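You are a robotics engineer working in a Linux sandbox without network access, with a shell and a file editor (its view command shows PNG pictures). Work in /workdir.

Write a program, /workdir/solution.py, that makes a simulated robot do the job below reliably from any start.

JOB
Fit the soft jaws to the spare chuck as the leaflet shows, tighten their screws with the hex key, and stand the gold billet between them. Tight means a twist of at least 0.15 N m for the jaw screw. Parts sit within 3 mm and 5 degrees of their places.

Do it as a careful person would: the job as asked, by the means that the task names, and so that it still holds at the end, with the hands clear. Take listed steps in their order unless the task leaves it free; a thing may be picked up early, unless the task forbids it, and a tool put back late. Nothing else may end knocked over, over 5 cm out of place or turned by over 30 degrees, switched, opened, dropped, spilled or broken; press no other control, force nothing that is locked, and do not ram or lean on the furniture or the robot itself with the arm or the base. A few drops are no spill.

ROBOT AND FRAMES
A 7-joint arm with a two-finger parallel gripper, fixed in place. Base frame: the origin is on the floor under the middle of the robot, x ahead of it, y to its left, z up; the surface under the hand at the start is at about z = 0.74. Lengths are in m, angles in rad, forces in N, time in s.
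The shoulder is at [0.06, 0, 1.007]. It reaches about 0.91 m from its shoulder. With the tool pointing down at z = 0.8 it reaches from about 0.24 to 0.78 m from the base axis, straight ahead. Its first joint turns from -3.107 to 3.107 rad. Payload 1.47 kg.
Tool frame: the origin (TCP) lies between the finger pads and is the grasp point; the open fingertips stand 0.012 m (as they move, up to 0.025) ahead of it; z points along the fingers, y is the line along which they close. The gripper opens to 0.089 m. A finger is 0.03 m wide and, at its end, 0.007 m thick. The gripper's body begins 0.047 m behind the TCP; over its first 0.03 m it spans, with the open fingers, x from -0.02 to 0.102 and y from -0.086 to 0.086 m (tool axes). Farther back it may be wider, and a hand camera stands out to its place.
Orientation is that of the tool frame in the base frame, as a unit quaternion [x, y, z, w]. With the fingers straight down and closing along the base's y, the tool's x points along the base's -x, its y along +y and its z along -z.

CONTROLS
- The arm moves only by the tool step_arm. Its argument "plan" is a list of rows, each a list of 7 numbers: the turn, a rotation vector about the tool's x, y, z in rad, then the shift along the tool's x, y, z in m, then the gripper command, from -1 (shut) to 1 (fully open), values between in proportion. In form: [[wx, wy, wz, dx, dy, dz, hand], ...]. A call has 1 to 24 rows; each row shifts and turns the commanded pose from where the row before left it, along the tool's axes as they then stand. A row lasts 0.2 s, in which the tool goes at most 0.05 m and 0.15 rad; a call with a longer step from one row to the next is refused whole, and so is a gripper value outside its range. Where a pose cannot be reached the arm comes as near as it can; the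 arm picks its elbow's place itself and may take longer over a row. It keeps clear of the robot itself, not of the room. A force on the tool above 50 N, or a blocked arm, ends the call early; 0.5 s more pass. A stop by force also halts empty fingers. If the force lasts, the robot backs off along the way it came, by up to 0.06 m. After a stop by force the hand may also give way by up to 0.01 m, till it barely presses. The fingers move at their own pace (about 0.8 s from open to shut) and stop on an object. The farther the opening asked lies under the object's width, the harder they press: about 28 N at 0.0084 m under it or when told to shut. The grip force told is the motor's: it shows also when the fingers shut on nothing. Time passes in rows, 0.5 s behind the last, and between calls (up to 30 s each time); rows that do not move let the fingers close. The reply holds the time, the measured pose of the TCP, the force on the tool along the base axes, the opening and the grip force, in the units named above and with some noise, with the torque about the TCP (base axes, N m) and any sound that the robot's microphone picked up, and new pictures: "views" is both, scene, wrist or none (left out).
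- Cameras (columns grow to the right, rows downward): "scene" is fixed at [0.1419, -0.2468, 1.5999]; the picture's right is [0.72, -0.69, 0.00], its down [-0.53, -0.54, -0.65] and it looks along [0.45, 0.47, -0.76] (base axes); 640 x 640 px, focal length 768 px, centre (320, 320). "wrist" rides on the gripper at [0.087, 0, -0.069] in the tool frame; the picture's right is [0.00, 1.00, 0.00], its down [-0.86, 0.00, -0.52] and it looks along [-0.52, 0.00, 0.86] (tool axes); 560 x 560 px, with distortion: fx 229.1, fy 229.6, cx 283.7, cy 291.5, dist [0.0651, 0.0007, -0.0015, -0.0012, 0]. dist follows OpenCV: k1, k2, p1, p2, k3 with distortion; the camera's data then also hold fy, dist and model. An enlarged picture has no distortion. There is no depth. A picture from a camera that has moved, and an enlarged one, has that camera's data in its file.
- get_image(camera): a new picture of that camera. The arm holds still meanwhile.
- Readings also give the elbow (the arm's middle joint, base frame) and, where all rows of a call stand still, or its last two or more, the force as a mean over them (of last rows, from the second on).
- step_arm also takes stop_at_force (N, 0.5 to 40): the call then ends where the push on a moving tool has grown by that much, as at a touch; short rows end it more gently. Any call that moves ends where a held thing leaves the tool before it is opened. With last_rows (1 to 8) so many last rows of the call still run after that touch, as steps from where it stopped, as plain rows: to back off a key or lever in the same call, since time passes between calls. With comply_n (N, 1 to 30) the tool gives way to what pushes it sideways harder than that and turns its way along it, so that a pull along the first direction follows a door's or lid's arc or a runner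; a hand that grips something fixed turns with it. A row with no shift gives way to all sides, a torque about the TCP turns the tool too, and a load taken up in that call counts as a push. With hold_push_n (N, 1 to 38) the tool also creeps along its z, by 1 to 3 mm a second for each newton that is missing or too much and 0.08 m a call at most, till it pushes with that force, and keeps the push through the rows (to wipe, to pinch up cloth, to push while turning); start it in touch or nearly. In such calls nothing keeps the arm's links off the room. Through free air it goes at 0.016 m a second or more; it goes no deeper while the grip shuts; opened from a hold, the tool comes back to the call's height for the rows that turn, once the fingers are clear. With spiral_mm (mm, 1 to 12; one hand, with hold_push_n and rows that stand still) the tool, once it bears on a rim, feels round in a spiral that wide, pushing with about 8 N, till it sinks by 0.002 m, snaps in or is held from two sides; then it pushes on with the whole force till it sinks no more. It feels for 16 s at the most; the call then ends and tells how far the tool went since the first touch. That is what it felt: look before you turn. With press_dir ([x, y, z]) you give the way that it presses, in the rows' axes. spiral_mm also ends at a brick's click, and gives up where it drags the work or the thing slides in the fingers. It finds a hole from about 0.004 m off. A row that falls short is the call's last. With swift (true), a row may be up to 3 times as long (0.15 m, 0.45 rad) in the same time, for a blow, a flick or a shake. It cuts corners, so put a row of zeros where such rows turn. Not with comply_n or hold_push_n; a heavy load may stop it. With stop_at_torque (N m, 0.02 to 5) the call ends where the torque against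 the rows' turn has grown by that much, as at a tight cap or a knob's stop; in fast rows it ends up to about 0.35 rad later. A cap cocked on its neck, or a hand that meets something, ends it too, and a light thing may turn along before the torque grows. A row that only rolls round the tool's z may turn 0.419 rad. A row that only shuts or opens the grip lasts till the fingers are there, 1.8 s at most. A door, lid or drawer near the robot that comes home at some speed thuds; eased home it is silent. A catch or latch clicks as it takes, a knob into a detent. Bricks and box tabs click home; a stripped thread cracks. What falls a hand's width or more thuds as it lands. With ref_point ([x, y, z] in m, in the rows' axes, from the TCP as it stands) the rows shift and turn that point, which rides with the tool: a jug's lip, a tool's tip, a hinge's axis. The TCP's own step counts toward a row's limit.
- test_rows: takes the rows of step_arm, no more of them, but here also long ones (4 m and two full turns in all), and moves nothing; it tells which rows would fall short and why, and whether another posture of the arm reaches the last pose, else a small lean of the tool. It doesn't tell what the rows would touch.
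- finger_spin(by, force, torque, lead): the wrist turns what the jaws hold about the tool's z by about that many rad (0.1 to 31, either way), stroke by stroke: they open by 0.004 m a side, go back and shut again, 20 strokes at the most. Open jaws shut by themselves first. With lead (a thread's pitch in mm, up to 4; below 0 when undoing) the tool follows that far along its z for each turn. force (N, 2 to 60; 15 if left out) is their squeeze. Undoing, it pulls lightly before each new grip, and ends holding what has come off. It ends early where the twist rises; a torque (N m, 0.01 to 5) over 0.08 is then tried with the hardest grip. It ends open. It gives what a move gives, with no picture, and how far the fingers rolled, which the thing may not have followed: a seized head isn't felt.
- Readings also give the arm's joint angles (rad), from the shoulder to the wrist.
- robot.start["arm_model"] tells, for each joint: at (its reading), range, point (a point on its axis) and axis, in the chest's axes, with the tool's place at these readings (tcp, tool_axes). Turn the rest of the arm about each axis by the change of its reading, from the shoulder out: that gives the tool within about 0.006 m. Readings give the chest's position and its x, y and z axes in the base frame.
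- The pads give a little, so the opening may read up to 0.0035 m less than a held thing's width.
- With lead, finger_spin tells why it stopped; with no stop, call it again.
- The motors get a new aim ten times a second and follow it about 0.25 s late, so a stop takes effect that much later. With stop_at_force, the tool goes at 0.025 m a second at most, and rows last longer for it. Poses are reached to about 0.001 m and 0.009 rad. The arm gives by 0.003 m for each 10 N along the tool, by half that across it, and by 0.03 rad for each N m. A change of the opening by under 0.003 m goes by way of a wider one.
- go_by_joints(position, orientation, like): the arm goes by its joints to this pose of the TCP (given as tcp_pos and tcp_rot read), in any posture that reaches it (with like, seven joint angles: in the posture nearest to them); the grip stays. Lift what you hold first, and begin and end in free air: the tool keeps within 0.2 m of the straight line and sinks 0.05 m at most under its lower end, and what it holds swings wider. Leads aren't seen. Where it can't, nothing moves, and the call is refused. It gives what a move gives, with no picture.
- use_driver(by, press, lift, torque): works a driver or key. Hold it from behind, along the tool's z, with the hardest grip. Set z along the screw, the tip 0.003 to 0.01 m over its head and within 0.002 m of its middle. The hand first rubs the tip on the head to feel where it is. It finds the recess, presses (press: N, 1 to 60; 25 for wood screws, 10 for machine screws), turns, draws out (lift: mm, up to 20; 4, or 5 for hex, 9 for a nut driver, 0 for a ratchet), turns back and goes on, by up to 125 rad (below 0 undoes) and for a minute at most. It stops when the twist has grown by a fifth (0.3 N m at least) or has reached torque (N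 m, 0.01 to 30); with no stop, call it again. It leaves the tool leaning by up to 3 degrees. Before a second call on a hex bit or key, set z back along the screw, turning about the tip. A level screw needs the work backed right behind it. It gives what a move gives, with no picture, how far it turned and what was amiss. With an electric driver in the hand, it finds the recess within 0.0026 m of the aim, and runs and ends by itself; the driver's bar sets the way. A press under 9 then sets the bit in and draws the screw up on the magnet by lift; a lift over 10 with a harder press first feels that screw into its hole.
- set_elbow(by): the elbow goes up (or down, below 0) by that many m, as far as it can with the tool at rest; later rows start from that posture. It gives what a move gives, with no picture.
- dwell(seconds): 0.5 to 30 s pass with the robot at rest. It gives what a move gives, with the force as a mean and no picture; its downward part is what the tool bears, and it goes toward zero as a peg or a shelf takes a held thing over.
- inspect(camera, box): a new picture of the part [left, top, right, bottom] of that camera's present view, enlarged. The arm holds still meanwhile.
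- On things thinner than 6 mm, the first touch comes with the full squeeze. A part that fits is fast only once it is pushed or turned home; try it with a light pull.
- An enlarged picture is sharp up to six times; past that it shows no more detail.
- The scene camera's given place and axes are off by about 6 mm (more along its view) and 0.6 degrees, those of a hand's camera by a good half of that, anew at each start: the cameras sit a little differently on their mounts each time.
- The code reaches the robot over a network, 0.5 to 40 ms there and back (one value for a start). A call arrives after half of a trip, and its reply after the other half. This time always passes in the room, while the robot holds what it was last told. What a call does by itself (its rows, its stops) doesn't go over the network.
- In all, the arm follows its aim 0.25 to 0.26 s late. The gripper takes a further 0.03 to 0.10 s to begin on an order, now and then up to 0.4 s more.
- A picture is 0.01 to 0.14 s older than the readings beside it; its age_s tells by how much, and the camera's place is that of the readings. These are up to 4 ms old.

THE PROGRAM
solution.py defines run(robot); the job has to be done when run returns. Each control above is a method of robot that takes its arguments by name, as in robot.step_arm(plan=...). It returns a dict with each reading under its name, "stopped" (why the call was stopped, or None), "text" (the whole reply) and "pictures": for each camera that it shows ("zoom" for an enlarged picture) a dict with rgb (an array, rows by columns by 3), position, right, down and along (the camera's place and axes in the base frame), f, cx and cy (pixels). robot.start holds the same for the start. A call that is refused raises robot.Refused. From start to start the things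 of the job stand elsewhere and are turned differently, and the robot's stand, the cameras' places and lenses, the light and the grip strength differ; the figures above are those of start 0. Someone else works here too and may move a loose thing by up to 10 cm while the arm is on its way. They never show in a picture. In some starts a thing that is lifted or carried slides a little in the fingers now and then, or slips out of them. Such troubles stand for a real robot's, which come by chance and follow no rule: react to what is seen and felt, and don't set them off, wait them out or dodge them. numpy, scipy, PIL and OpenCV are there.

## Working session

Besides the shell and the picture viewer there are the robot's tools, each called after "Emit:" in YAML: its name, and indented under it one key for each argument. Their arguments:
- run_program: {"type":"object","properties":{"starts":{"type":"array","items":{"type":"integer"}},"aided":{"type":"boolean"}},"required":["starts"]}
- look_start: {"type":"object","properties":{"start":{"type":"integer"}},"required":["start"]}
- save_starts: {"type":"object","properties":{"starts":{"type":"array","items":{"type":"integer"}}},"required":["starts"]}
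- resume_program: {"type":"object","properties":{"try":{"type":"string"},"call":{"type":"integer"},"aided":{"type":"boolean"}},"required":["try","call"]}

Start 0 reads:
t: 0.0
tcp_pos: [0.3824, 0.3726, 1.1166]
tcp_rot: [0.0, 1.0, 0.0, 0.0]
contact_force: [0.1, 0.1, 0.4]
moment: [0.0, 0.01, 0.02]
finger_gap: 0.0886
grip_force: 0.0
joint angles: [0.852, 0.068, 0.007, 1.531, 0.0, 1.543, -2.285]
elbow: [0.1065, 0.0557, 1.2955]
chest position: [-0.0001, -0.0, 1.007]
chest axes: [[1.0, 0.0004, 0.0], [-0.0004, 1.0, 0.0], [0.0, 0.0, 1.0]]
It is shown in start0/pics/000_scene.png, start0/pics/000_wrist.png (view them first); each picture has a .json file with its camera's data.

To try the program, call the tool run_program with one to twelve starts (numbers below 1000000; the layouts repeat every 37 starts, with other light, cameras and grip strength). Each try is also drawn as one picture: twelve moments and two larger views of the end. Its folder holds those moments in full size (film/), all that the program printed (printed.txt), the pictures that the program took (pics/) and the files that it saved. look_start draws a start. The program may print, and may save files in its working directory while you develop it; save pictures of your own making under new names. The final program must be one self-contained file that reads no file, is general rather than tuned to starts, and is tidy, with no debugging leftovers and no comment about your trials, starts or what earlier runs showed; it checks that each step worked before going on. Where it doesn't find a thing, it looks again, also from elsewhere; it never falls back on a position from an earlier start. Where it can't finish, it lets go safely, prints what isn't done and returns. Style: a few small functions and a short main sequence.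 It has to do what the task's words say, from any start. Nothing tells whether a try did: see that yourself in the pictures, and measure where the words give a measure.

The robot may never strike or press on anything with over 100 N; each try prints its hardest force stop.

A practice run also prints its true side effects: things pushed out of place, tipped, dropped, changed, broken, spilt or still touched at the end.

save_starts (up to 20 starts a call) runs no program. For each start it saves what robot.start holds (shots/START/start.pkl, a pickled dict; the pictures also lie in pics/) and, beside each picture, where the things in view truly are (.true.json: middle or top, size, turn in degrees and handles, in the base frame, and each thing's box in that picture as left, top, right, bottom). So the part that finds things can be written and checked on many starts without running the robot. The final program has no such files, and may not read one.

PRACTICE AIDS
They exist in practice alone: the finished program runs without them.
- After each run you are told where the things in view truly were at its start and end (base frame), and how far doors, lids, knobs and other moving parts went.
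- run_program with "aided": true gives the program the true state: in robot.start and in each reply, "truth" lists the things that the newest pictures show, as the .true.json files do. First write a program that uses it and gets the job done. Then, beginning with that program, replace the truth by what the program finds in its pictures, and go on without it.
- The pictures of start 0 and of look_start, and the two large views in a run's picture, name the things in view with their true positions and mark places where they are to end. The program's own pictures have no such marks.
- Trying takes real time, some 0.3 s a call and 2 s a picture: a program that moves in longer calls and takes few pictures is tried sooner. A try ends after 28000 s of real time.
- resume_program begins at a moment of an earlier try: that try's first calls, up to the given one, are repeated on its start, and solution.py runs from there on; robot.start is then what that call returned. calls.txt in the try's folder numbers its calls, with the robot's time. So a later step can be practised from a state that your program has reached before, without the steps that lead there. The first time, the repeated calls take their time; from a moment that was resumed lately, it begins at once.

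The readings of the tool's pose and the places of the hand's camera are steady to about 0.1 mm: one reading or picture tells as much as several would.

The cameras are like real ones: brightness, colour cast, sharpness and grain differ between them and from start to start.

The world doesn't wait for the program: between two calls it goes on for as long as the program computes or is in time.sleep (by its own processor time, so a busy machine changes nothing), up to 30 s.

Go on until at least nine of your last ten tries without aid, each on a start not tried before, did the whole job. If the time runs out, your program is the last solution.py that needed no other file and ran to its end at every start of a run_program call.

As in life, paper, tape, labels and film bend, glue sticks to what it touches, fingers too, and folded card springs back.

```bash
cd /workdir; ls -laR . | head -50; cat start0/pics/*.json; nproc; free -g; python3 -c "import cv2, scipy, numpy; print(cv2.__version__, scipy.__version__, numpy.__version__)"; pip list 2>/dev/null
```

```text
.:
total 16
drwxr-xr-x  4 agent agent 4096 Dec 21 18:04 .
drwxr-xr-x 22 root  root  4096 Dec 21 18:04 ..
drwxr-xr-x  2 agent agent 4096 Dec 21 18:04 pics
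drwxr-xr-x  3 agent agent 4096 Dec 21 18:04 start0

./pics:
total 8
drwxr-xr-x 2 agent agent 4096 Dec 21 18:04 .
drwxr-xr-x 4 agent agent 4096 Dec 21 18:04 ..

./start0:
total 12
drwxr-xr-x 3 agent agent 4096 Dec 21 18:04 .
drwxr-xr-x 4 agent agent 4096 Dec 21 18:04 ..
drwxr-xr-x 2 agent agent 4096 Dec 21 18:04 pics

./start0/pics:
total 848
drwxr-xr-x 2 agent agent   4096 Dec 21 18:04 .
drwxr-xr-x 3 agent agent   4096 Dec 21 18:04 ..
-rw-r--r-- 1 agent agent    197 Jan  1  1970 000_scene.json
-rw-r--r-- 1 agent agent 500226 Jan  1  1970 000_scene.png
-rw-r--r-- 1 agent agent    276 Jan  1  1970 000_wrist.json
-rw-r--r-- 1 agent agent 345195 Jan  1  1970 000_wrist.png
{"position": [0.1419, -0.2468, 1.5999], "right": [0.7193, -0.6947, 0.0], "down": [-0.5257, -0.5443, -0.6538], "along": [0.4542, 0.4702, -0.7567], "f": 767.9, "cx": 320.0, "cy": 320.0, "age_s": 0.1}{"position": [0.2957, 0.3725, 1.1857], "right": [-0.0008, 1.0, -0.0007], "down": [0.8553, 0.0011, 0.5183], "along": [0.5183, -0.0002, -0.8553], "f": 229.1, "cx": 283.7, "cy": 291.5, "fy": 229.6, "dist": [0.0651, 0.0007, -0.0015, -0.0012, 0], "model": "radial", "age_s": 0.104}2
               total        used        free      shared  buff/cache   available
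Mem:               3           0           3           0           0           3
Swap:              0           0           0
4.12.0 1.16.1 2.3.5
```

View /workdir/start0/pics/000_scene.png

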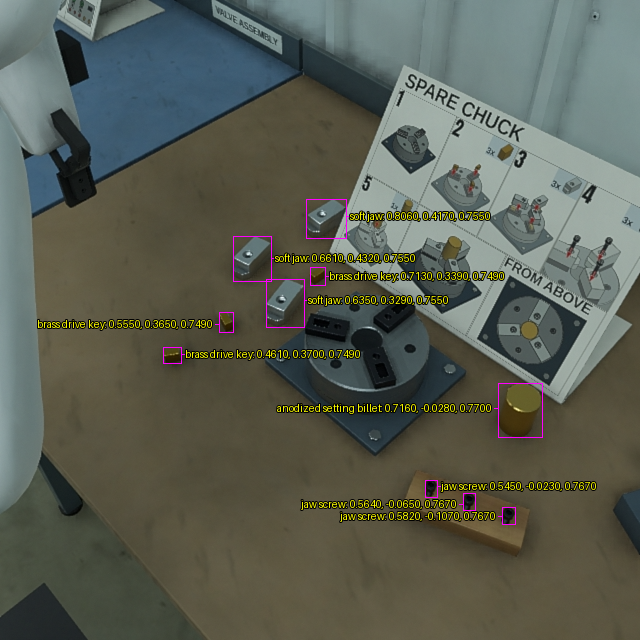

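View /workdir/start0/pics/000_wrist.png

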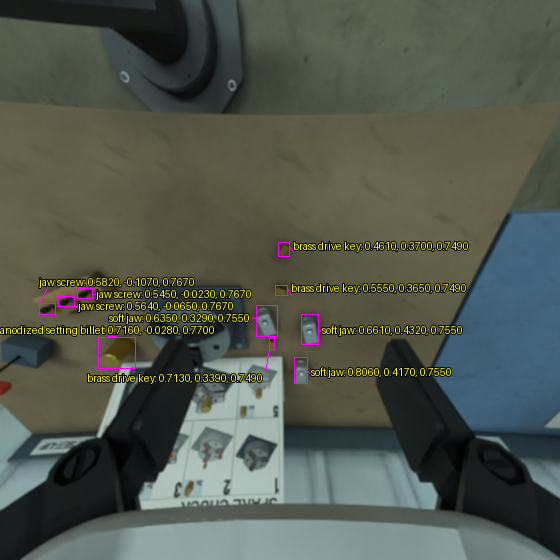

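Emit:
save_starts:
  starts: [0,1,2,3,4,5,6,7,8,9,10,11,12,13,14,15,16,17,18,19]

```text
shots/0: start.pkl, pics/000_scene.true.json, pics/000_wrist.true.json
shots/1: start.pkl, pics/000_scene.true.json, pics/000_wrist.true.json
shots/2: start.pkl, pics/000_scene.true.json, pics/000_wrist.true.json
shots/3: start.pkl, pics/000_scene.true.json, pics/000_wrist.true.json
shots/4: start.pkl, pics/000_scene.true.json, pics/000_wrist.true.json
shots/5: start.pkl, pics/000_scene.true.json, pics/000_wrist.true.json
shots/6: start.pkl, pics/000_scene.true.json, pics/000_wrist.true.json
shots/7: start.pkl, pics/000_scene.true.json, pics/000_wrist.true.json
shots/8: start.pkl, pics/000_scene.true.json, pics/000_wrist.true.json
shots/9: start.pkl, pics/000_scene.true.json, pics/000_wrist.true.json
shots/10: start.pkl, pics/000_scene.true.json, pics/000_wrist.true.json
shots/11: start.pkl, pics/000_scene.true.json, pics/000_wrist.true.json
shots/12: start.pkl, pics/000_scene.true.json, pics/000_wrist.true.json
shots/13: start.pkl, pics/000_scene.true.json, pics/000_wrist.true.json
shots/14: start.pkl, pics/000_scene.true.json, pics/000_wrist.true.json
shots/15: start.pkl, pics/000_scene.true.json, pics/000_wrist.true.json
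shots/16: start.pkl, pics/000_scene.true.json, pics/000_wrist.true.json
shots/17: start.pkl, pics/000_scene.true.json, pics/000_wrist.true.json
shots/18: start.pkl, pics/000_scene.true.json, pics/000_wrist.true.json
shots/19: start.pkl, pics/000_scene.true.json, pics/000_wrist.true.json
```

```bash
cd /workdir; ls -R shots | head -30; cat shots/0/pics/*.true.json; python3 -c "
import pickle
s=pickle.load(open('shots/0/start.pkl','rb'))
for k,v in s.items():
    if k!='pictures': print(k, v)
print({k:list(v.keys()) for k,v in s['pictures'].items()})
"
```

```text
shots:
0
1
10
11
12
13
14
15
16
17
18
19
2
3
4
5
6
7
8
9

shots/0:
pics
start.pkl

shots/0/pics:
000_scene.json
000_scene.png
000_scene.true.json
{"time_s": 0.0, "things": [{"name": "brass drive key", "centre": [0.555, 0.365, 0.749], "size": [0.022, 0.012, 0.018], "yaw": -109.0, "tilt": 0, "foot_top_z": [0.74, 0.758], "box": [219, 312, 233, 332]}, {"name": "soft jaw", "centre": [0.635, 0.329, 0.755], "size": [0.067, 0.03, 0.03], "yaw": 17.0, "tilt": 0, "foot_top_z": [0.74, 0.77], "box": [266, 279, 304, 327]}, {"name": "brass drive key", "centre": [0.461, 0.37, 0.749], "size": [0.022, 0.012, 0.018], "yaw": -32.0, "tilt": 0, "foot_top_z": [0.74, 0.758], "box": [163, 347, 181, 363]}, {"name": "soft jaw", "centre": [0.806, 0.417, 0.755], "size": [0.067, 0.03, 0.03], "yaw": -2.0, "tilt": 0, "foot_top_z": [0.74, 0.77], "box": [306, 199, 346, 238]}, {"name": "brass drive key", "centre": [0.713, 0.339, 0.749], "size": [0.022, 0.012, 0.018], "yaw": -1.0, "tilt": 0, "foot_top_z": [0.74, 0.758], "box": [310, 267, 325, 285]}, {"name": "soft jaw", "centre": [0.661, 0.432, 0.755], "size": [0.067, 0.03, 0.03], "yaw": 13.0, "tilt": 0, "foot_top_z": [0.74, 0.77], "box": [233, 236, 271, 281]}, {"name": "anodized setting billet",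 "centre": [0.716, -0.028, 0.77], "size": [0.044, 0.044, 0.06], "yaw": -66.0, "tilt": 0, "foot_top_z": [0.74, 0.8], "box": [498, 383, 542, 437]}, {"name": "jaw screw", "centre": [0.545, -0.023, 0.767], "size": [0.013, 0.013, 0.043], "yaw": -67.0, "tilt": 0, "foot_top_z": [0.746, 0.789], "box": [425, 480, 437, 497]}, {"name": "jaw screw", "centre": [0.564, -0.065, 0.767], "size": [0.013, 0.013, 0.043], "yaw": -67.0, "tilt": 0, "foot_top_z": [0.746, 0.789], "box": [463, 493, 475, 510]}, {"name": "jaw screw", "centre": [0.582, -0.107, 0.767], "size": [0.013, 0.013, 0.043], "yaw": -67.0, "tilt": 0, "foot_top_z": [0.746, 0.789], "box": [502, 507, 515, 524]}]}{"time_s": 0.0, "things": [{"name": "brass drive key", "centre": [0.555, 0.365, 0.749], "size": [0.022, 0.012, 0.018], "yaw": -109.0, "tilt": 0, "foot_top_z": [0.74, 0.758], "box": [275, 285, 287, 295]}, {"name": "soft jaw", "centre": [0.635, 0.329, 0.755], "size": [0.067, 0.03, 0.03], "yaw": 17.0, "tilt": 0, "foot_top_z": [0.74, 0.77], "box": [256, 305, 277, 336]}, {"name": "brass drive key", "centre": [0.461, 0.37, 0.749], "size": [0.022, 0.012, 0.018], "yaw": -32.0, "tilt": 0, "foot_top_z": [0.74, 0.758], "box": [278, 242, 289, 256]}, {"name": "soft jaw", "centre": [0.806, 0.417, 0.755], "size": [0.067, 0.03, 0.03], "yaw": -2.0, "tilt": 0, "foot_top_z": [0.74, 0.77], "box": [294, 357, 307, 383]}, {"name": "brass drive key", "centre": [0.713, 0.339, 0.749], "size": [0.022, 0.012, 0.018], "yaw": -1.0, "tilt": 0, "foot_top_z": [0.74, 0.758], "box": [269, 338, 274, 349]}, {"name": "soft jaw", "centre": [0.661, 0.432, 0.755], "size": [0.067, 0.03, 0.03], "yaw": 13.0, "tilt": 0, "foot_top_z": [0.74, 0.77], "box": [301, 314, 318, 344]}, {"name": "anodized setting billet", "centre": [0.716, -0.028, 0.77], "size": [0.044, 0.044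, 0.06], "yaw": -66.0, "tilt": 0, "foot_top_z": [0.74, 0.8], "box": [98, 337, 135, 368]}, {"name": "jaw screw", "centre": [0.545, -0.023, 0.767], "size": [0.013, 0.013, 0.043], "yaw": -67.0, "tilt": 0, "foot_top_z": [0.746, 0.789], "box": [77, 288, 92, 298]}, {"name": "jaw screw", "centre": [0.564, -0.065, 0.767], "size": [0.013, 0.013, 0.043], "yaw": -67.0, "tilt": 0, "foot_top_z": [0.746, 0.789], "box": [58, 296, 74, 306]}, {"name": "jaw screw", "centre": [0.582, -0.107, 0.767], "size": [0.013, 0.013, 0.043], "yaw": -67.0, "tilt": 0, "foot_top_z": [0.746, 0.789], "box": [39, 303, 55, 314]}]}stopped None
text t: 0.0
tcp_pos: [0.3824, 0.3726, 1.1166]
tcp_rot: [0.0, 1.0, 0.0, 0.0]
contact_force: [0.1, 0.1, 0.4]
moment: [0.0, 0.01, 0.02]
finger_gap: 0.0886
grip_force: 0.0
joint angles: [0.852, 0.068, 0.007, 1.531, 0.0, 1.543, -2.285]
elbow: [0.1065, 0.0557, 1.2955]
chest position: [-0.0001, -0.0, 1.007]
chest axes: [[1.0, 0.0004, 0.0], [-0.0004, 1.0, 0.0], [0.0, 0.0, 1.0]]
t 0.0
tcp_pos [0.3824, 0.3726, 1.1166]
tcp_rot [0.0, 1.0, 0.0, 0.0]
contact_force [0.1, 0.1, 0.4]
moment [0.0, 0.01, 0.02]
finger_gap 0.0886
grip_force 0.0
joint angles [0.852, 0.068, 0.007, 1.531, 0.0, 1.543, -2.285]
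elbow [0.1065, 0.0557, 1.2955]
chest position [-0.0001, -0.0, 1.007]
chest axes [[1.0, 0.0004, 0.0], [-0.0004, 1.0, 0.0], [0.0, 0.0, 1.0]]
arm_model {'at': [0.8512, 0.06772, 0.00628, 1.53135, -0.00052, 1.54235, -2.28446], 'range': [[-3.05433, 3.05433], [-2.02458, 2.05949], [-3.05433, 3.05433], [-0.05236, 3.15905], [-3.05433, 3.05433], [-1.65806, 3.10669], [-3.05433, 3.05433]], 'point': [[0.06, 0.0, 0.0], [0.06, 0.0, 0.0], [0.0731, 0.0149, 0.2923], [0.1074, 0.0545, 0.2888], [0.3328, 0.3151, 0.3565], [0.3328, 0.3151, 0.3565], [0.3826, 0.3725, 0.2595]], 'axis': [[0.0, 0.0, 1.0], [-0.752, 0.6591, 0.0], [0.0447, 0.0509, 0.9977], [-0.7562, 0.6543, 0.0004], [0.6541, 0.7559, -0.0284], [-0.7562, 0.6543, -0.0001], [0.0001, 0.0, -1.0]], 'slides': [False, False, False, False, False, False, False], 'tcp': [0.3826, 0.3725, 0.1097], 'tool_axes': [[-1.0, -0.0004, 0.0], [-0.0004, 1.0, 0.0], [0.0001, 0.0, -1.0]]}
{'scene': ['position', 'right', 'down', 'along', 'f', 'cx', 'cy', 'age_s', 'rgb'], 'wrist': ['position', 'right', 'down', 'along', 'f', 'cx', 'cy', 'fy', 'dist', 'model', 'age_s', 'rgb']}
```

```bash
cd /workdir; mkdir -p tmp; python3 -c "
import pickle, numpy as np, cv2
ims=[];ws=[]
for i in range(20):
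    s=pickle.load(open(f'shots/{i}/start.pkl','rb'))
    ims.append(s['pictures']['scene']['rgb']); ws.append(s['pictures']['wrist']['rgb'])
    print(i,s['tcp_pos'],s['tcp_rot'],s['pictures']['scene']['position'],s['pictures']['scene']['along'],s['pictures']['scene']['f'],s['pictures']['wrist']['f'],s['chest position'])
for k in range(2):
    m=np.vstack([np.hstack(ims[k*9+r*3:k*9+r*3+3]) for r in range(3)])
    cv2.imwrite(f'tmp/scenes{k}.png',m[...,::-1])
"
```

```text
0 [0.3824, 0.3726, 1.1166] [0.0, 1.0, 0.0, 0.0] [ 0.1419 -0.2468  1.5999] [ 0.4542  0.4702 -0.7567] 767.9 229.1 [-0.0001, -0.0, 1.007]
1 [0.4212, 0.283, 1.0565] [0.0, 1.0, 0.0, 0.0] [0.2748 0.8403 1.5357] [ 0.2197 -0.633  -0.7423] 679.7 229.1 [0.0, 0.0, 1.0069]
2 [0.4364, -0.2178, 1.051] [0.0, 1.0, 0.0, 0.0] [-0.0835  0.9511  1.6585] [ 0.5213 -0.6022 -0.6046] 879.2 229.1 [0.0001, -0.0001, 1.0072]
3 [0.3515, 0.3101, 1.025] [0.0, 1.0, 0.0, 0.0] [0.3808 0.6279 1.6052] [ 0.236  -0.5557 -0.7972] 629.5 229.1 [0.0, 0.0, 1.007]
4 [0.3856, 0.0697, 1.089] [0.0, 1.0, 0.0, 0.0] [0.1873 0.7056 1.6203] [ 0.3288 -0.5475 -0.7695] 776.1 229.1 [-0.0001, -0.0, 1.007]
5 [-0.1257, -0.4589, 1.0411] [0.0, 1.0, 0.0, 0.0] [ 0.7306 -0.1812  1.5491] [-0.5365 -0.3617 -0.7625] 691.3 229.1 [-0.0003, -0.0002, 1.0071]
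6 [0.5099, 0.0828, 1.0343] [0.0, 1.0, -0.001, 0.0] [0.2017 0.6971 1.4145] [ 0.2979 -0.7098 -0.6383] 786.1 229.1 [-0.0001, -0.0, 1.007]
7 [0.3622, -0.2393, 1.0987] [0.0, 1.0, 0.0, 0.0] [ 0.9229 -0.1377  1.4133] [-0.701  -0.3369 -0.6285] 702.0 229.1 [0.0001, -0.0, 1.007]
8 [0.2813, -0.4426, 1.0697] [0.0, 1.0, 0.0, 0.0] [ 0.7735 -0.1371  1.6008] [-0.4952 -0.3817 -0.7805] 814.2 229.1 [-0.0, -0.0001, 1.0071]
9 [0.2725, 0.3602, 1.0797] [0.0, 1.0, 0.0, 0.0] [0.4829 0.8756 1.5092] [ 0.0203 -0.6638 -0.7476] 655.1 229.1 [0.0, -0.0001, 1.0071]
10 [0.2973, 0.3912, 1.0983] [0.0, 1.0, 0.0, 0.0] [0.4442 0.7511 1.6551] [ 0.0296 -0.5689 -0.8219] 642.6 229.1 [0.0001, 0.0001, 1.0068]
11 [0.4338, -0.1251, 1.0232] [0.0, 1.0, 0.0, 0.0] [0.2202 0.3743 1.5829] [ 0.4547 -0.3834 -0.8039] 780.0 229.1 [0.0001, 0.0, 1.007]
12 [0.1813, 0.4798, 1.0324] [0.0, 1.0, 0.0, 0.0] [0.1788 0.7376 1.6262] [ 0.3886 -0.4661 -0.7948] 687.6 229.1 [-0.0002, 0.0001, 1.007]
13 [0.3645, -0.0837, 1.1126] [-0.001, 1.0, 0.0, 0.0] [0.5214 0.8523 1.5245] [ 0.0285 -0.6607 -0.7501] 586.8 229.1 [0.0, -0.0001, 1.007]
14 [0.4624, -0.1443, 1.0477] [0.0, 1.0, 0.0, 0.0] [ 0.9768 -0.402   1.5311] [-0.6696 -0.0326 -0.742 ] 635.3 229.1 [-0.0001, -0.0001, 1.0069]
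15 [0.4555, -0.115, 1.0118] [0.0, 1.0, 0.0, 0.0] [0.0579 0.7994 1.6692] [ 0.4246 -0.633  -0.6473] 879.2 229.1 [-0.0, -0.0, 1.0069]
16 [0.3686, -0.2454, 1.0921] [0.0, 1.0, 0.0, 0.0] [-0.1456  0.7005  1.693 ] [ 0.5552 -0.5451 -0.6282] 879.2 229.1 [-0.0, -0.0003, 1.0069]
17 [0.4416, 0.3002, 1.0222] [0.0, 1.0, 0.0, 0.0] [ 0.2282 -0.5377  1.7614] [ 0.2815  0.636  -0.7185] 879.2 229.1 [0.0001, 0.0001, 1.007]
18 [0.3348, 0.391, 1.0397] [0.0, 1.0, 0.0, 0.0] [ 0.3462 -0.2161  1.5874] [ 0.1529  0.5798 -0.8002] 668.8 229.1 [0.0001, 0.0001, 1.007]
19 [0.4422, -0.1364, 1.0271] [0.0, 1.0, 0.0, 0.0] [0.062  0.6709 1.4815] [ 0.5439 -0.4811 -0.6876] 662.7 229.1 [0.0001, 0.0002, 1.0069]
```

View /workdir/tmp/scenes0.png

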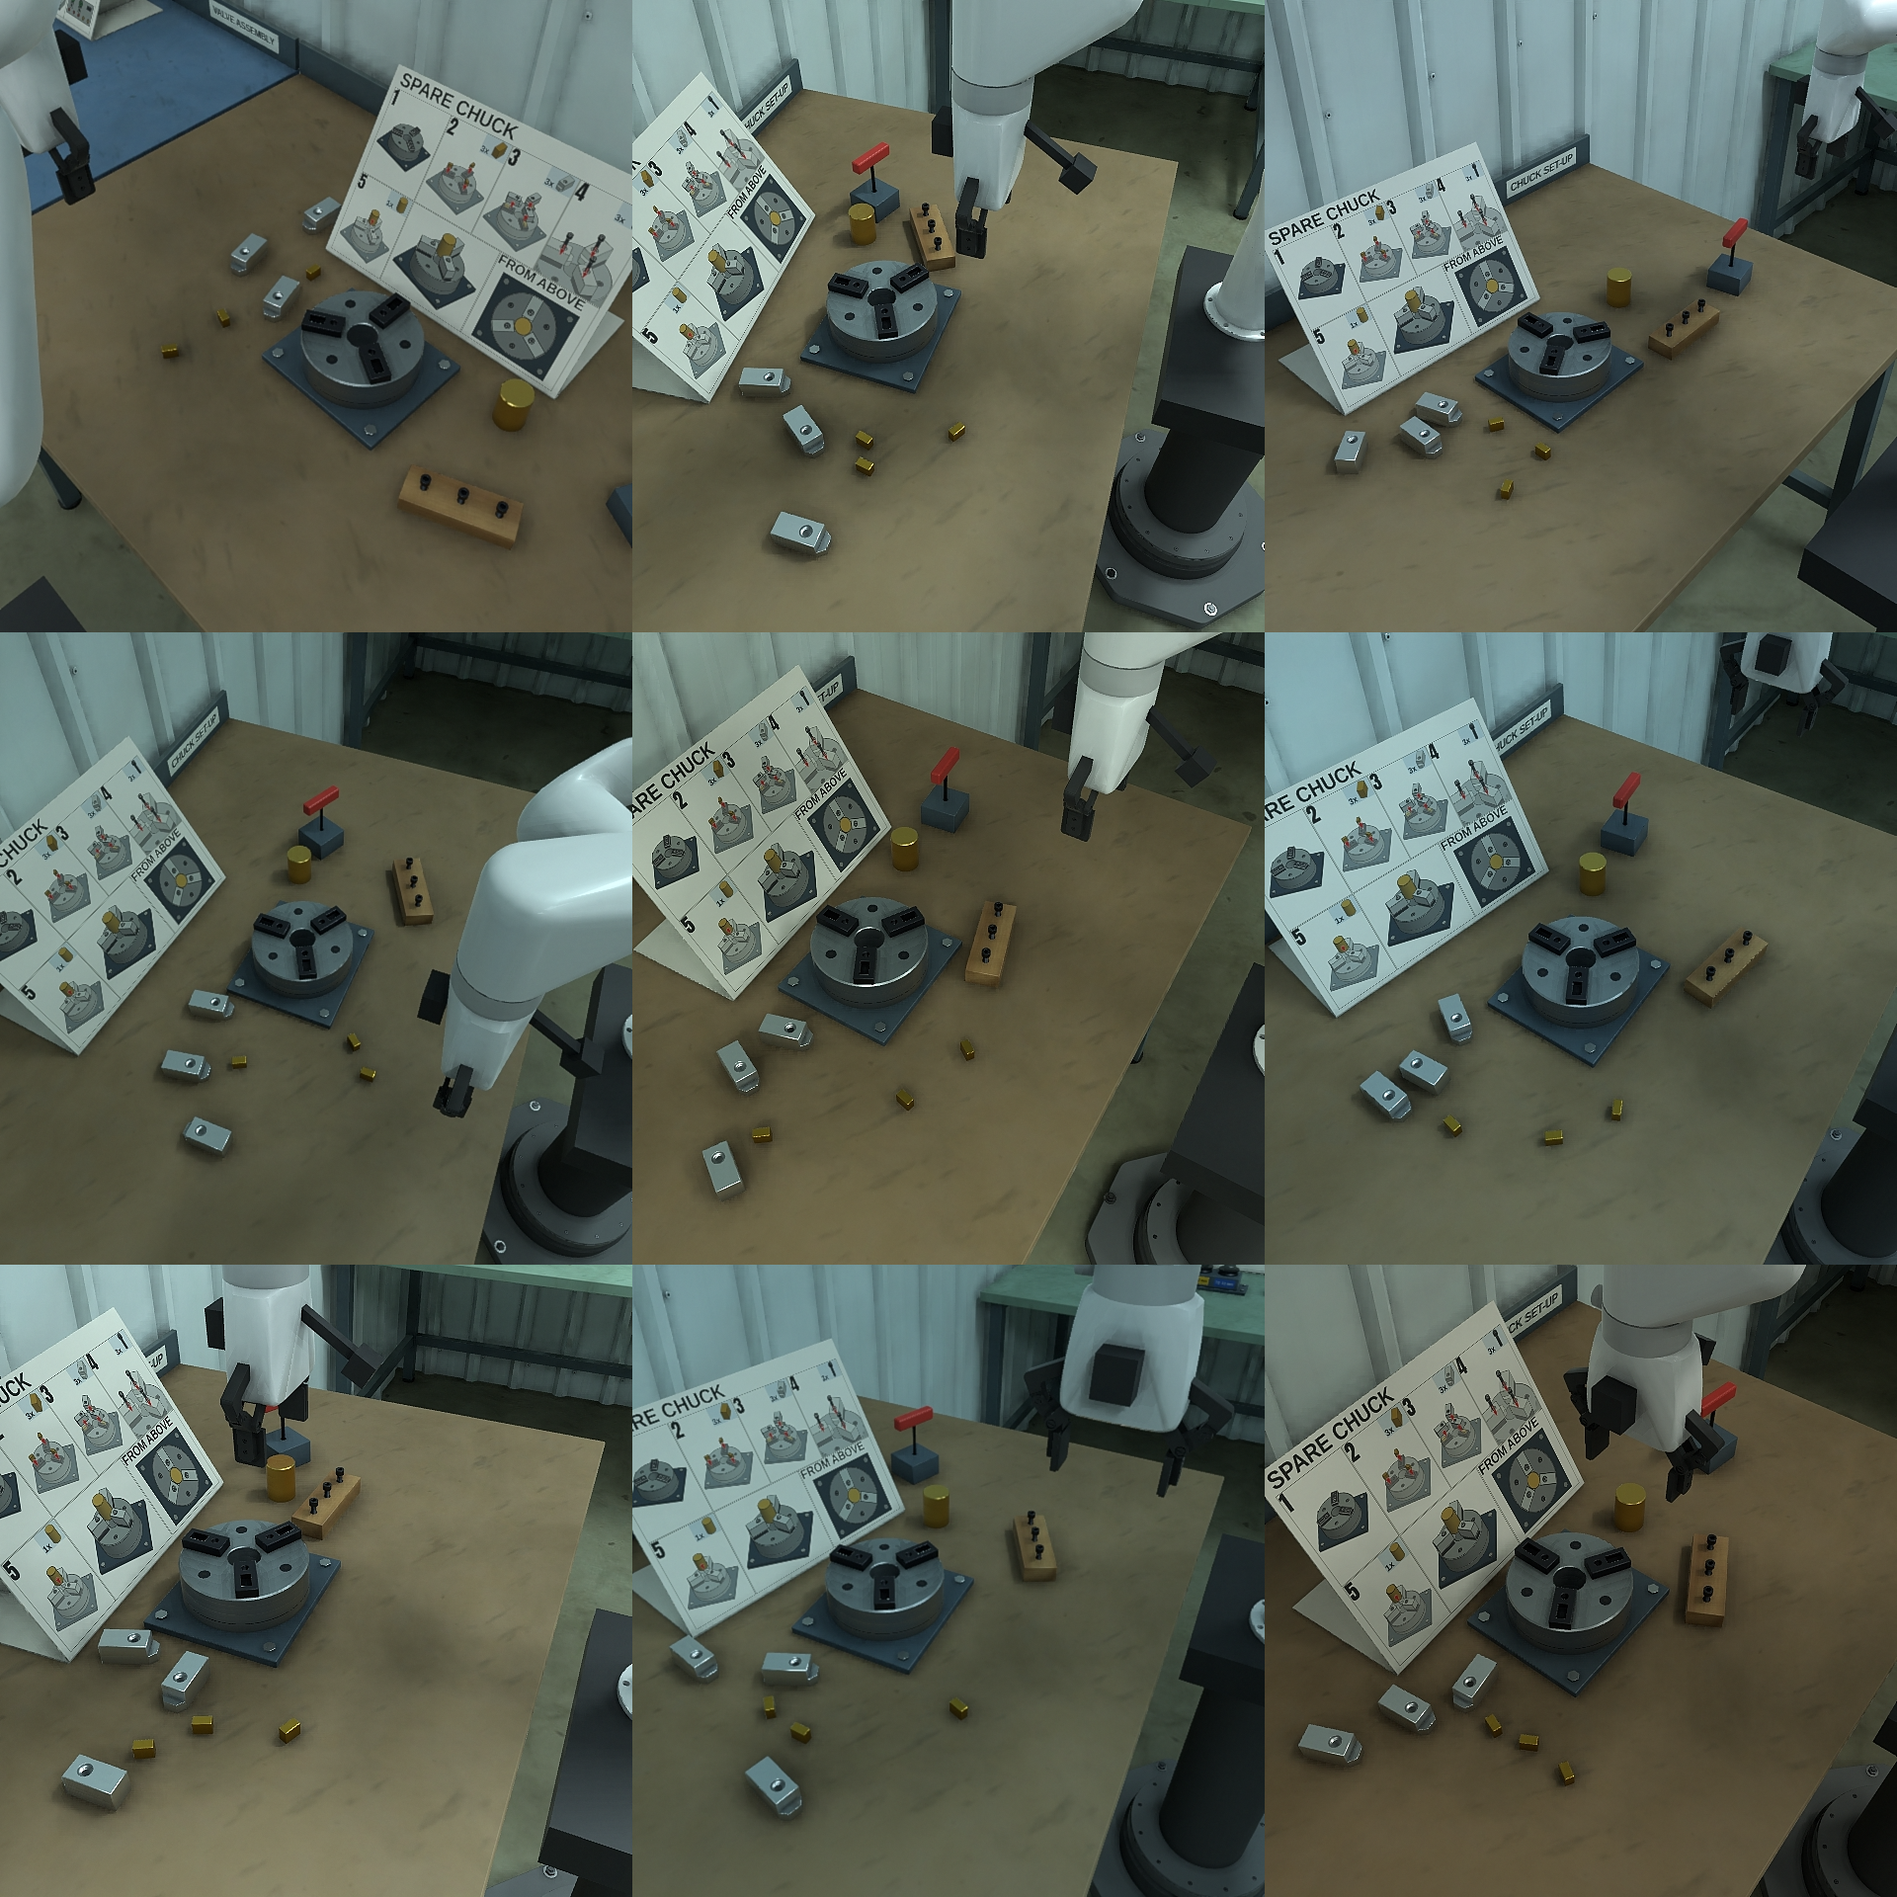

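View /workdir/tmp/scenes1.png

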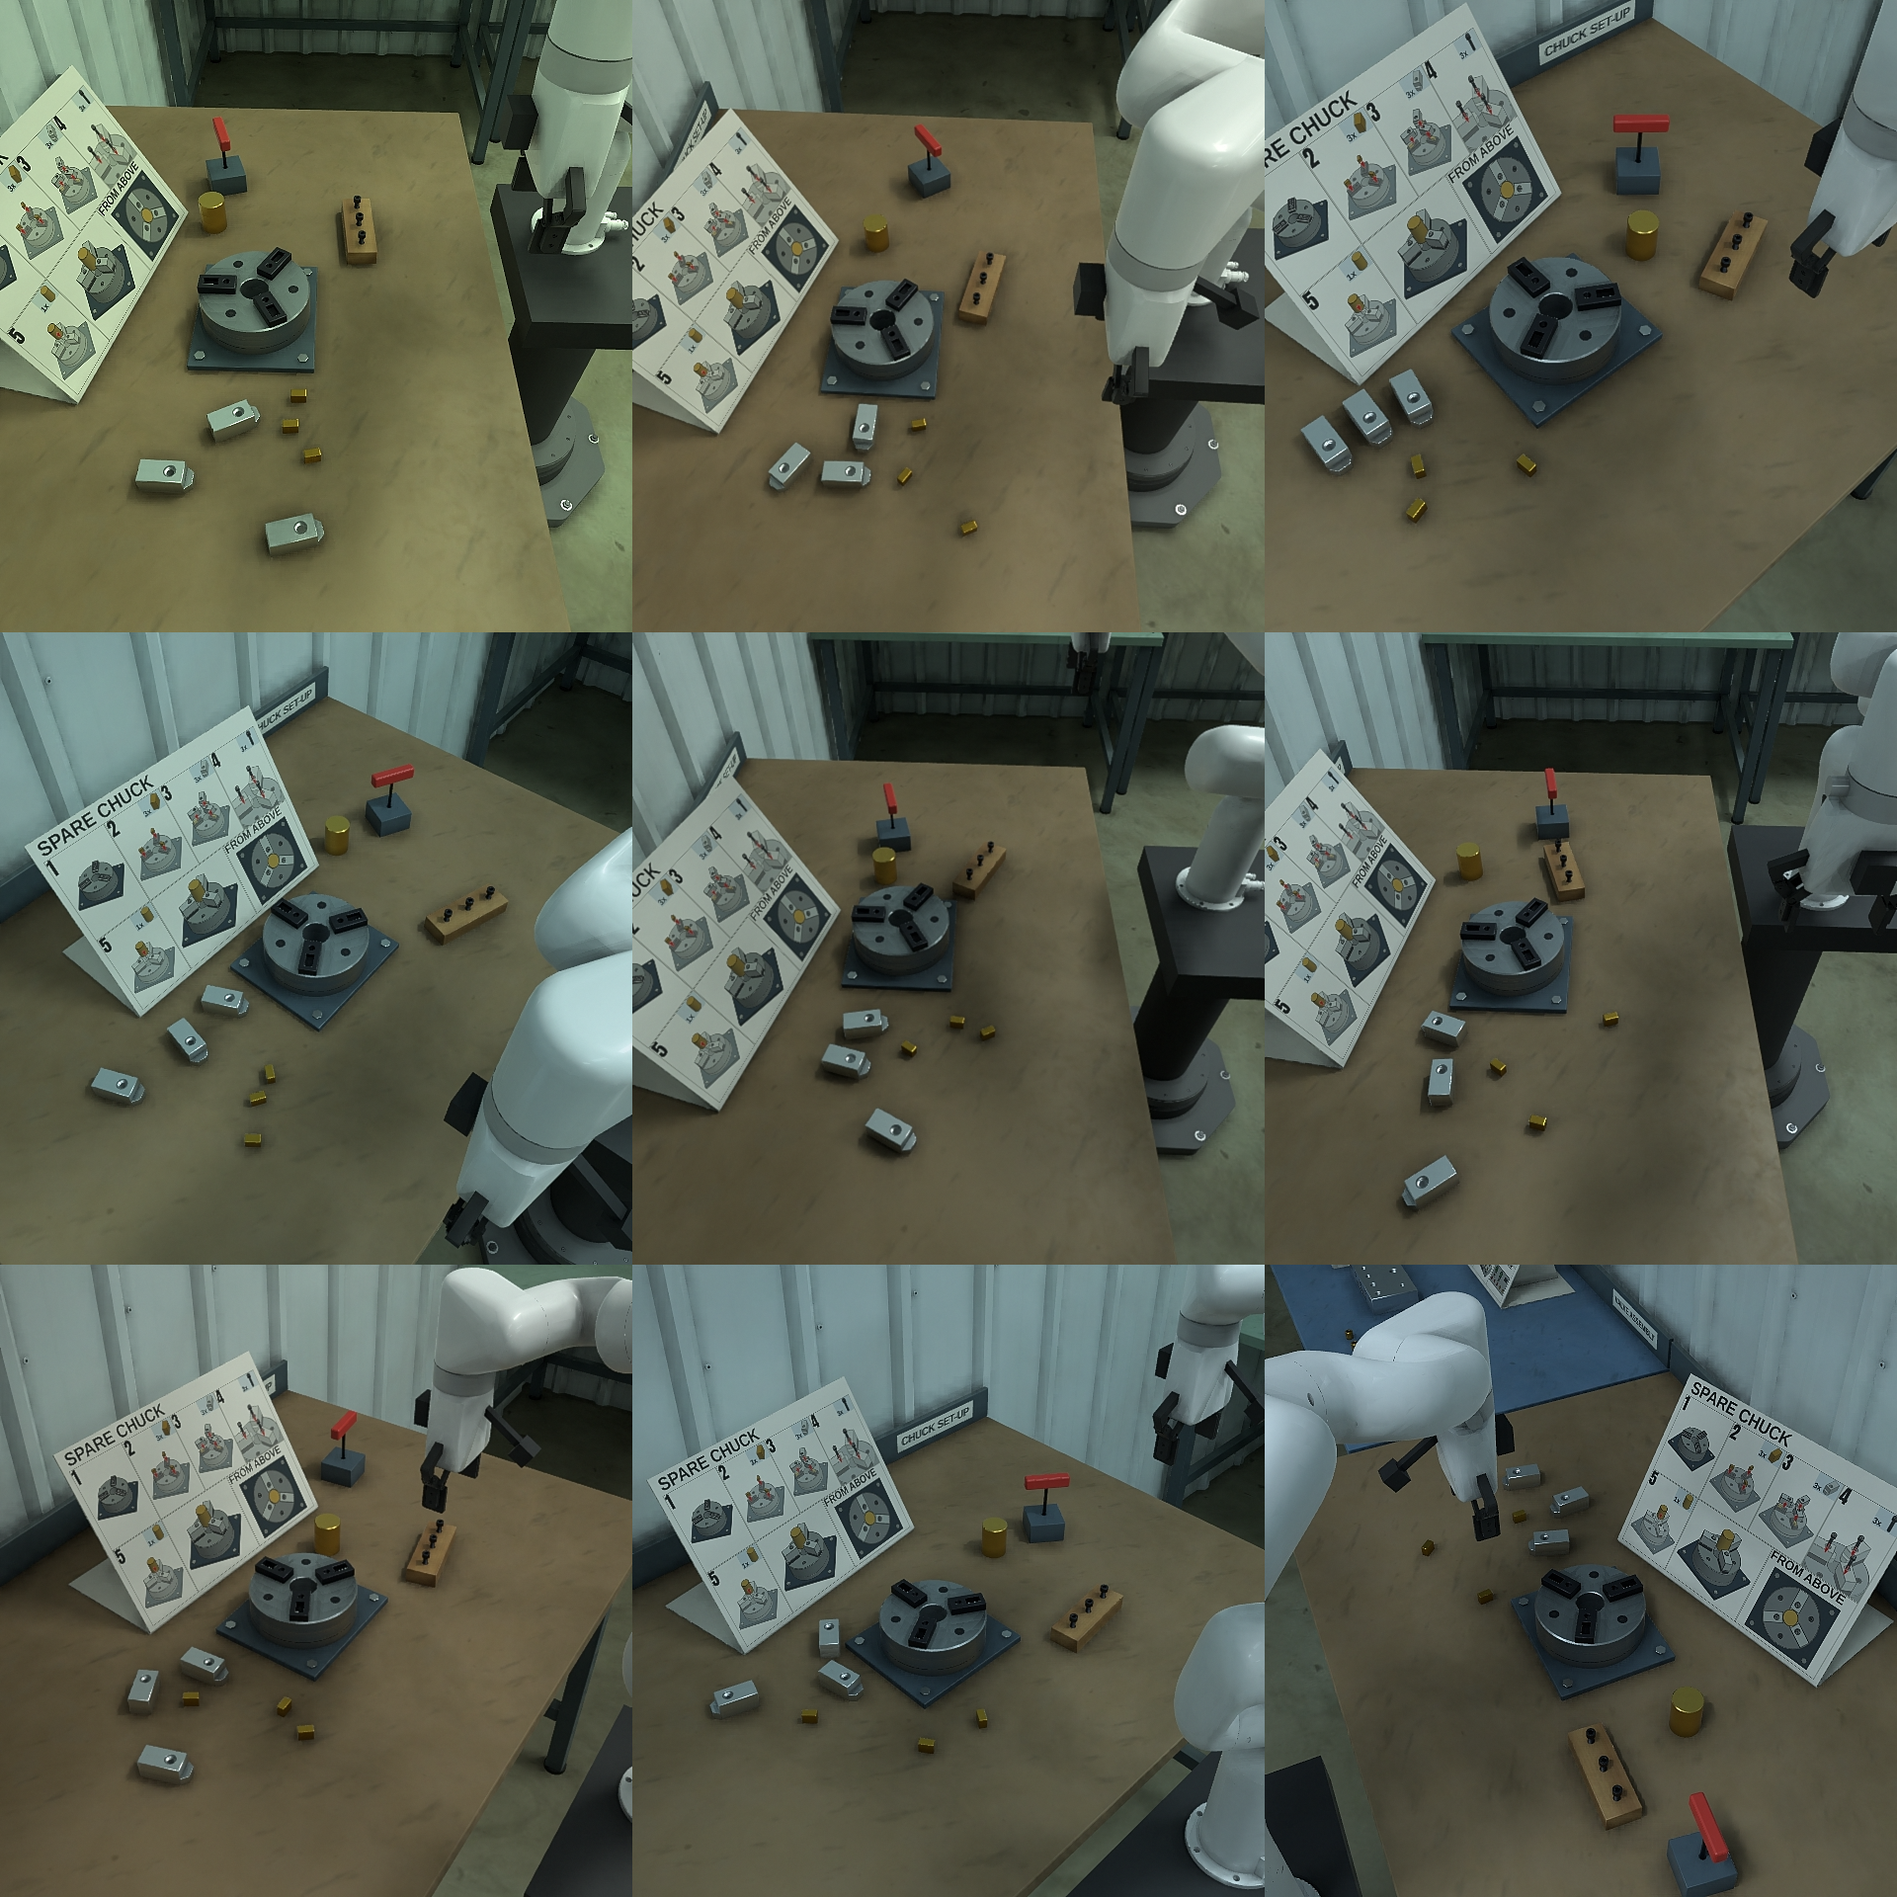

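Emit:
save_starts:
  starts: [20,21,22,23,24,25,26,27,28,29,30,31,32,33,34,35,36]

```text
shots/20: start.pkl, pics/000_scene.true.json, pics/000_wrist.true.json
shots/21: start.pkl, pics/000_scene.true.json, pics/000_wrist.true.json
shots/22: start.pkl, pics/000_scene.true.json, pics/000_wrist.true.json
shots/23: start.pkl, pics/000_scene.true.json, pics/000_wrist.true.json
shots/24: start.pkl, pics/000_scene.true.json, pics/000_wrist.true.json
shots/25: start.pkl, pics/000_scene.true.json, pics/000_wrist.true.json
shots/26: start.pkl, pics/000_scene.true.json, pics/000_wrist.true.json
shots/27: start.pkl, pics/000_scene.true.json, pics/000_wrist.true.json
shots/28: start.pkl, pics/000_scene.true.json, pics/000_wrist.true.json
shots/29: start.pkl, pics/000_scene.true.json, pics/000_wrist.true.json
shots/30: start.pkl, pics/000_scene.true.json, pics/000_wrist.true.json
shots/31: start.pkl, pics/000_scene.true.json, pics/000_wrist.true.json
shots/32: start.pkl, pics/000_scene.true.json, pics/000_wrist.true.json
shots/33: start.pkl, pics/000_scene.true.json, pics/000_wrist.true.json
shots/34: start.pkl, pics/000_scene.true.json, pics/000_wrist.true.json
shots/35: start.pkl, pics/000_scene.true.json, pics/000_wrist.true.json
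shots/36: start.pkl, pics/000_scene.true.json, pics/000_wrist.true.json
```

```bash
cd /workdir; cat > solution.py <<'EOF'
def run(robot):
    boxes = [[370,85,450,185],[425,115,525,225],[490,145,595,265],[535,180,640,320],[330,170,425,275],[390,210,500,320],[470,255,600,395],[290,280,440,430],[220,190,350,330],[400,450,540,560]]
    for b in boxes:
        r = robot.inspect(camera="scene", box=b)
        print(r["text"])
        print({k:(v.shape if k=='rgb' else v) for k,v in r["pictures"]["zoom"].items()})
    print(robot.start.get("truth"))
    print([m for m in dir(robot) if not m.startswith('_')])
EOF
```

```text
(no output)
```

Emit:
run_program:
  starts: [0]
  aided: true

```text
start 0: the program ran to its end; ended at 1 s after 10 calls; force stops 0; side effects: none; picture: runs/003_start0/film.png
truly, at the start (base frame, m): brass drive key middle [0.555, 0.365, 0.749], turned -109.0 degrees; soft jaw middle [0.635, 0.329, 0.755], turned 17.0 degrees; brass drive key middle [0.461, 0.37, 0.749], turned -32.0 degrees; soft jaw middle [0.806, 0.417, 0.755], turned -2.0 degrees; brass drive key middle [0.713, 0.339, 0.749], turned -1.0 degrees; soft jaw middle [0.661, 0.432, 0.755], turned 13.0 degrees; anodized setting billet middle [0.716, -0.028, 0.77], turned -66.0 degrees; jaw screw middle [0.545, -0.023, 0.767], turned -67.0 degrees; jaw screw middle [0.564, -0.065, 0.767], turned -67.0 degrees; jaw screw middle [0.582, -0.107, 0.767], turned -67.0 degrees
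truly, at the end (base frame, m): brass drive key middle [0.555, 0.365, 0.749], turned -109.0 degrees; soft jaw middle [0.635, 0.329, 0.755], turned 17.0 degrees; brass drive key middle [0.461, 0.37, 0.749], turned -32.0 degrees; soft jaw middle [0.806, 0.417, 0.755], turned -2.0 degrees; brass drive key middle [0.713, 0.339, 0.749], turned -1.0 degrees; soft jaw middle [0.661, 0.432, 0.755], turned 13.0 degrees; anodized setting billet middle [0.716, -0.028, 0.77], turned -66.0 degrees; jaw screw middle [0.545, -0.023, 0.767], turned -67.0 degrees; jaw screw middle [0.564, -0.065, 0.767], turned -67.0 degrees; jaw screw middle [0.582, -0.107, 0.767], turned -67.0 degrees
38]), 'along': array([ 0.4542,  0.4702, -0.7567]), 'f': 3510.6, 'cx': -662.9, 'cy': 297.1, 'age_s': 0.101, 'rgb': (640, 640, 3)}
4.27 times; it has an f, cx and cy of its own
{'position': array([ 0.1419, -0.2468,  1.5999]), 'right': array([ 0.7193, -0.6947,  0.    ]), 'down': array([-0.5257, -0.5443, -0.6538]), 'along': array([ 0.4542,  0.4702, -0.7567]), 'f': 3276.6, 'cx': 128.0, 'cy': 170.7, 'age_s': 0.098, 'rgb': (640, 640, 3)}
4.57 times; it has an f, cx and cy of its own
{'position': array([ 0.1419, -0.2468,  1.5999]), 'right': array([ 0.7193, -0.6947,  0.    ]), 'down': array([-0.5257, -0.5443, -0.6538]), 'along': array([ 0.4542,  0.4702, -0.7567]), 'f': 3510.6, 'cx': 480.0, 'cy': 594.3, 'age_s': 0.092, 'rgb': (640, 640, 3)}
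4.57 times; it has an f, cx and cy of its own
{'position': array([ 0.1419, -0.2468,  1.5999]), 'right': array([ 0.7193, -0.6947,  0.    ]), 'down': array([-0.5257, -0.5443, -0.6538]), 'along': array([ 0.4542,  0.4702, -0.7567]), 'f': 3510.6, 'cx': -365.7, 'cy': -525.7, 'age_s': 0.108, 'rgb': (640, 640, 3)}
[{'name': 'brass drive key', 'centre': [0.555, 0.365, 0.749], 'size': [0.022, 0.012, 0.018], 'yaw': -109.0, 'tilt': 0, 'foot_top_z': [0.74, 0.758]}, {'name': 'soft jaw', 'centre': [0.635, 0.329, 0.755], 'size': [0.067, 0.03, 0.03], 'yaw': 17.0, 'tilt': 0, 'foot_top_z': [0.74, 0.77]}, {'name': 'brass drive key', 'centre': [0.461, 0.37, 0.749], 'size': [0.022, 0.012, 0.018], 'yaw': -32.0, 'tilt': 0, 'foot_top_z': [0.74, 0.758]}, {'name': 'soft jaw', 'centre': [0.806, 0.417, 0.755], 'size': [0.067, 0.03, 0.03], 'yaw': -2.0, 'tilt': 0, 'foot_top_z': [0.74, 0.77]}, {'name': 'brass drive key', 'centre': [0.713, 0.339, 0.749], 'size': [0.022, 0.012, 0.018], 'yaw': -1.0, 'tilt': 0, 'foot_top_z': [0.74, 0.758]}, {'name': 'soft jaw', 'centre': [0.661, 0.432, 0.755], 'size': [0.067, 0.03, 0.03], 'yaw': 13.0, 'tilt': 0, 'foot_top_z': [0.74, 0.77]}, {'name': 'anodized setting billet', 'centre': [0.716, -0.028, 0.77], 'size': [0.044, 0.044, 0.06], 'yaw': -66.0, 'tilt': 0, 'foot_top_z': [0.74, 0.8]}, {'name': 'jaw screw', 'centre': [0.545, -0.023, 0.767], 'size': [0.013, 0.013, 0.043], 'yaw': -67.0, 'tilt': 0, 'foot_top_z': [0.746, 0.789]}, {'name': 'jaw screw', 'centre': [0.564, -0.065, 0.767], 'size': [0.013, 0.013, 0.043], 'yaw': -67.0, 'tilt': 0, 'foot_top_z': [0.746, 0.789]}, {'name': 'jaw screw', 'centre': [0.582, -0.107, 0.767], 'size': [0.013, 0.013, 0.043], 'yaw': -67.0, 'tilt': 0, 'foot_top_z': [0.746, 0.789]}]
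['Refused', 'start']
```

```bash
cd /workdir; ls -R runs/003_start0; python3 -c "
import cv2,glob,numpy as np
f=sorted(glob.glob('runs/003_start0/pics/*zoom*.png'))
ims=[cv2.resize(cv2.imread(x),(640,640)) for x in f]
cv2.imwrite('tmp/a.png',np.vstack([np.hstack(ims[0:2]),np.hstack(ims[2:4])]))
cv2.imwrite('tmp/b.png',np.vstack([np.hstack(ims[4:7]),np.hstack(ims[7:10])]))
"
```

```text
runs/003_start0:
calls.txt
film
film.png
pics
printed.txt
solution.py

runs/003_start0/film:
00_0s.png
01_0s.png
02_0s.png
03_0s.png
04_0s.png
05_0s.png
06_1s.png
07_1s.png
08_1s.png
09_1s.png
10_1s.png
11_1s.png

runs/003_start0/pics:
000_scene.json
000_scene.png
000_wrist.json
000_wrist.png
001_zoom.json
001_zoom.png
002_zoom.json
002_zoom.png
003_zoom.json
003_zoom.png
004_zoom.json
004_zoom.png
005_zoom.json
005_zoom.png
006_zoom.json
006_zoom.png
007_zoom.json
007_zoom.png
008_zoom.json
008_zoom.png
009_zoom.json
009_zoom.png
010_zoom.json
010_zoom.png
```

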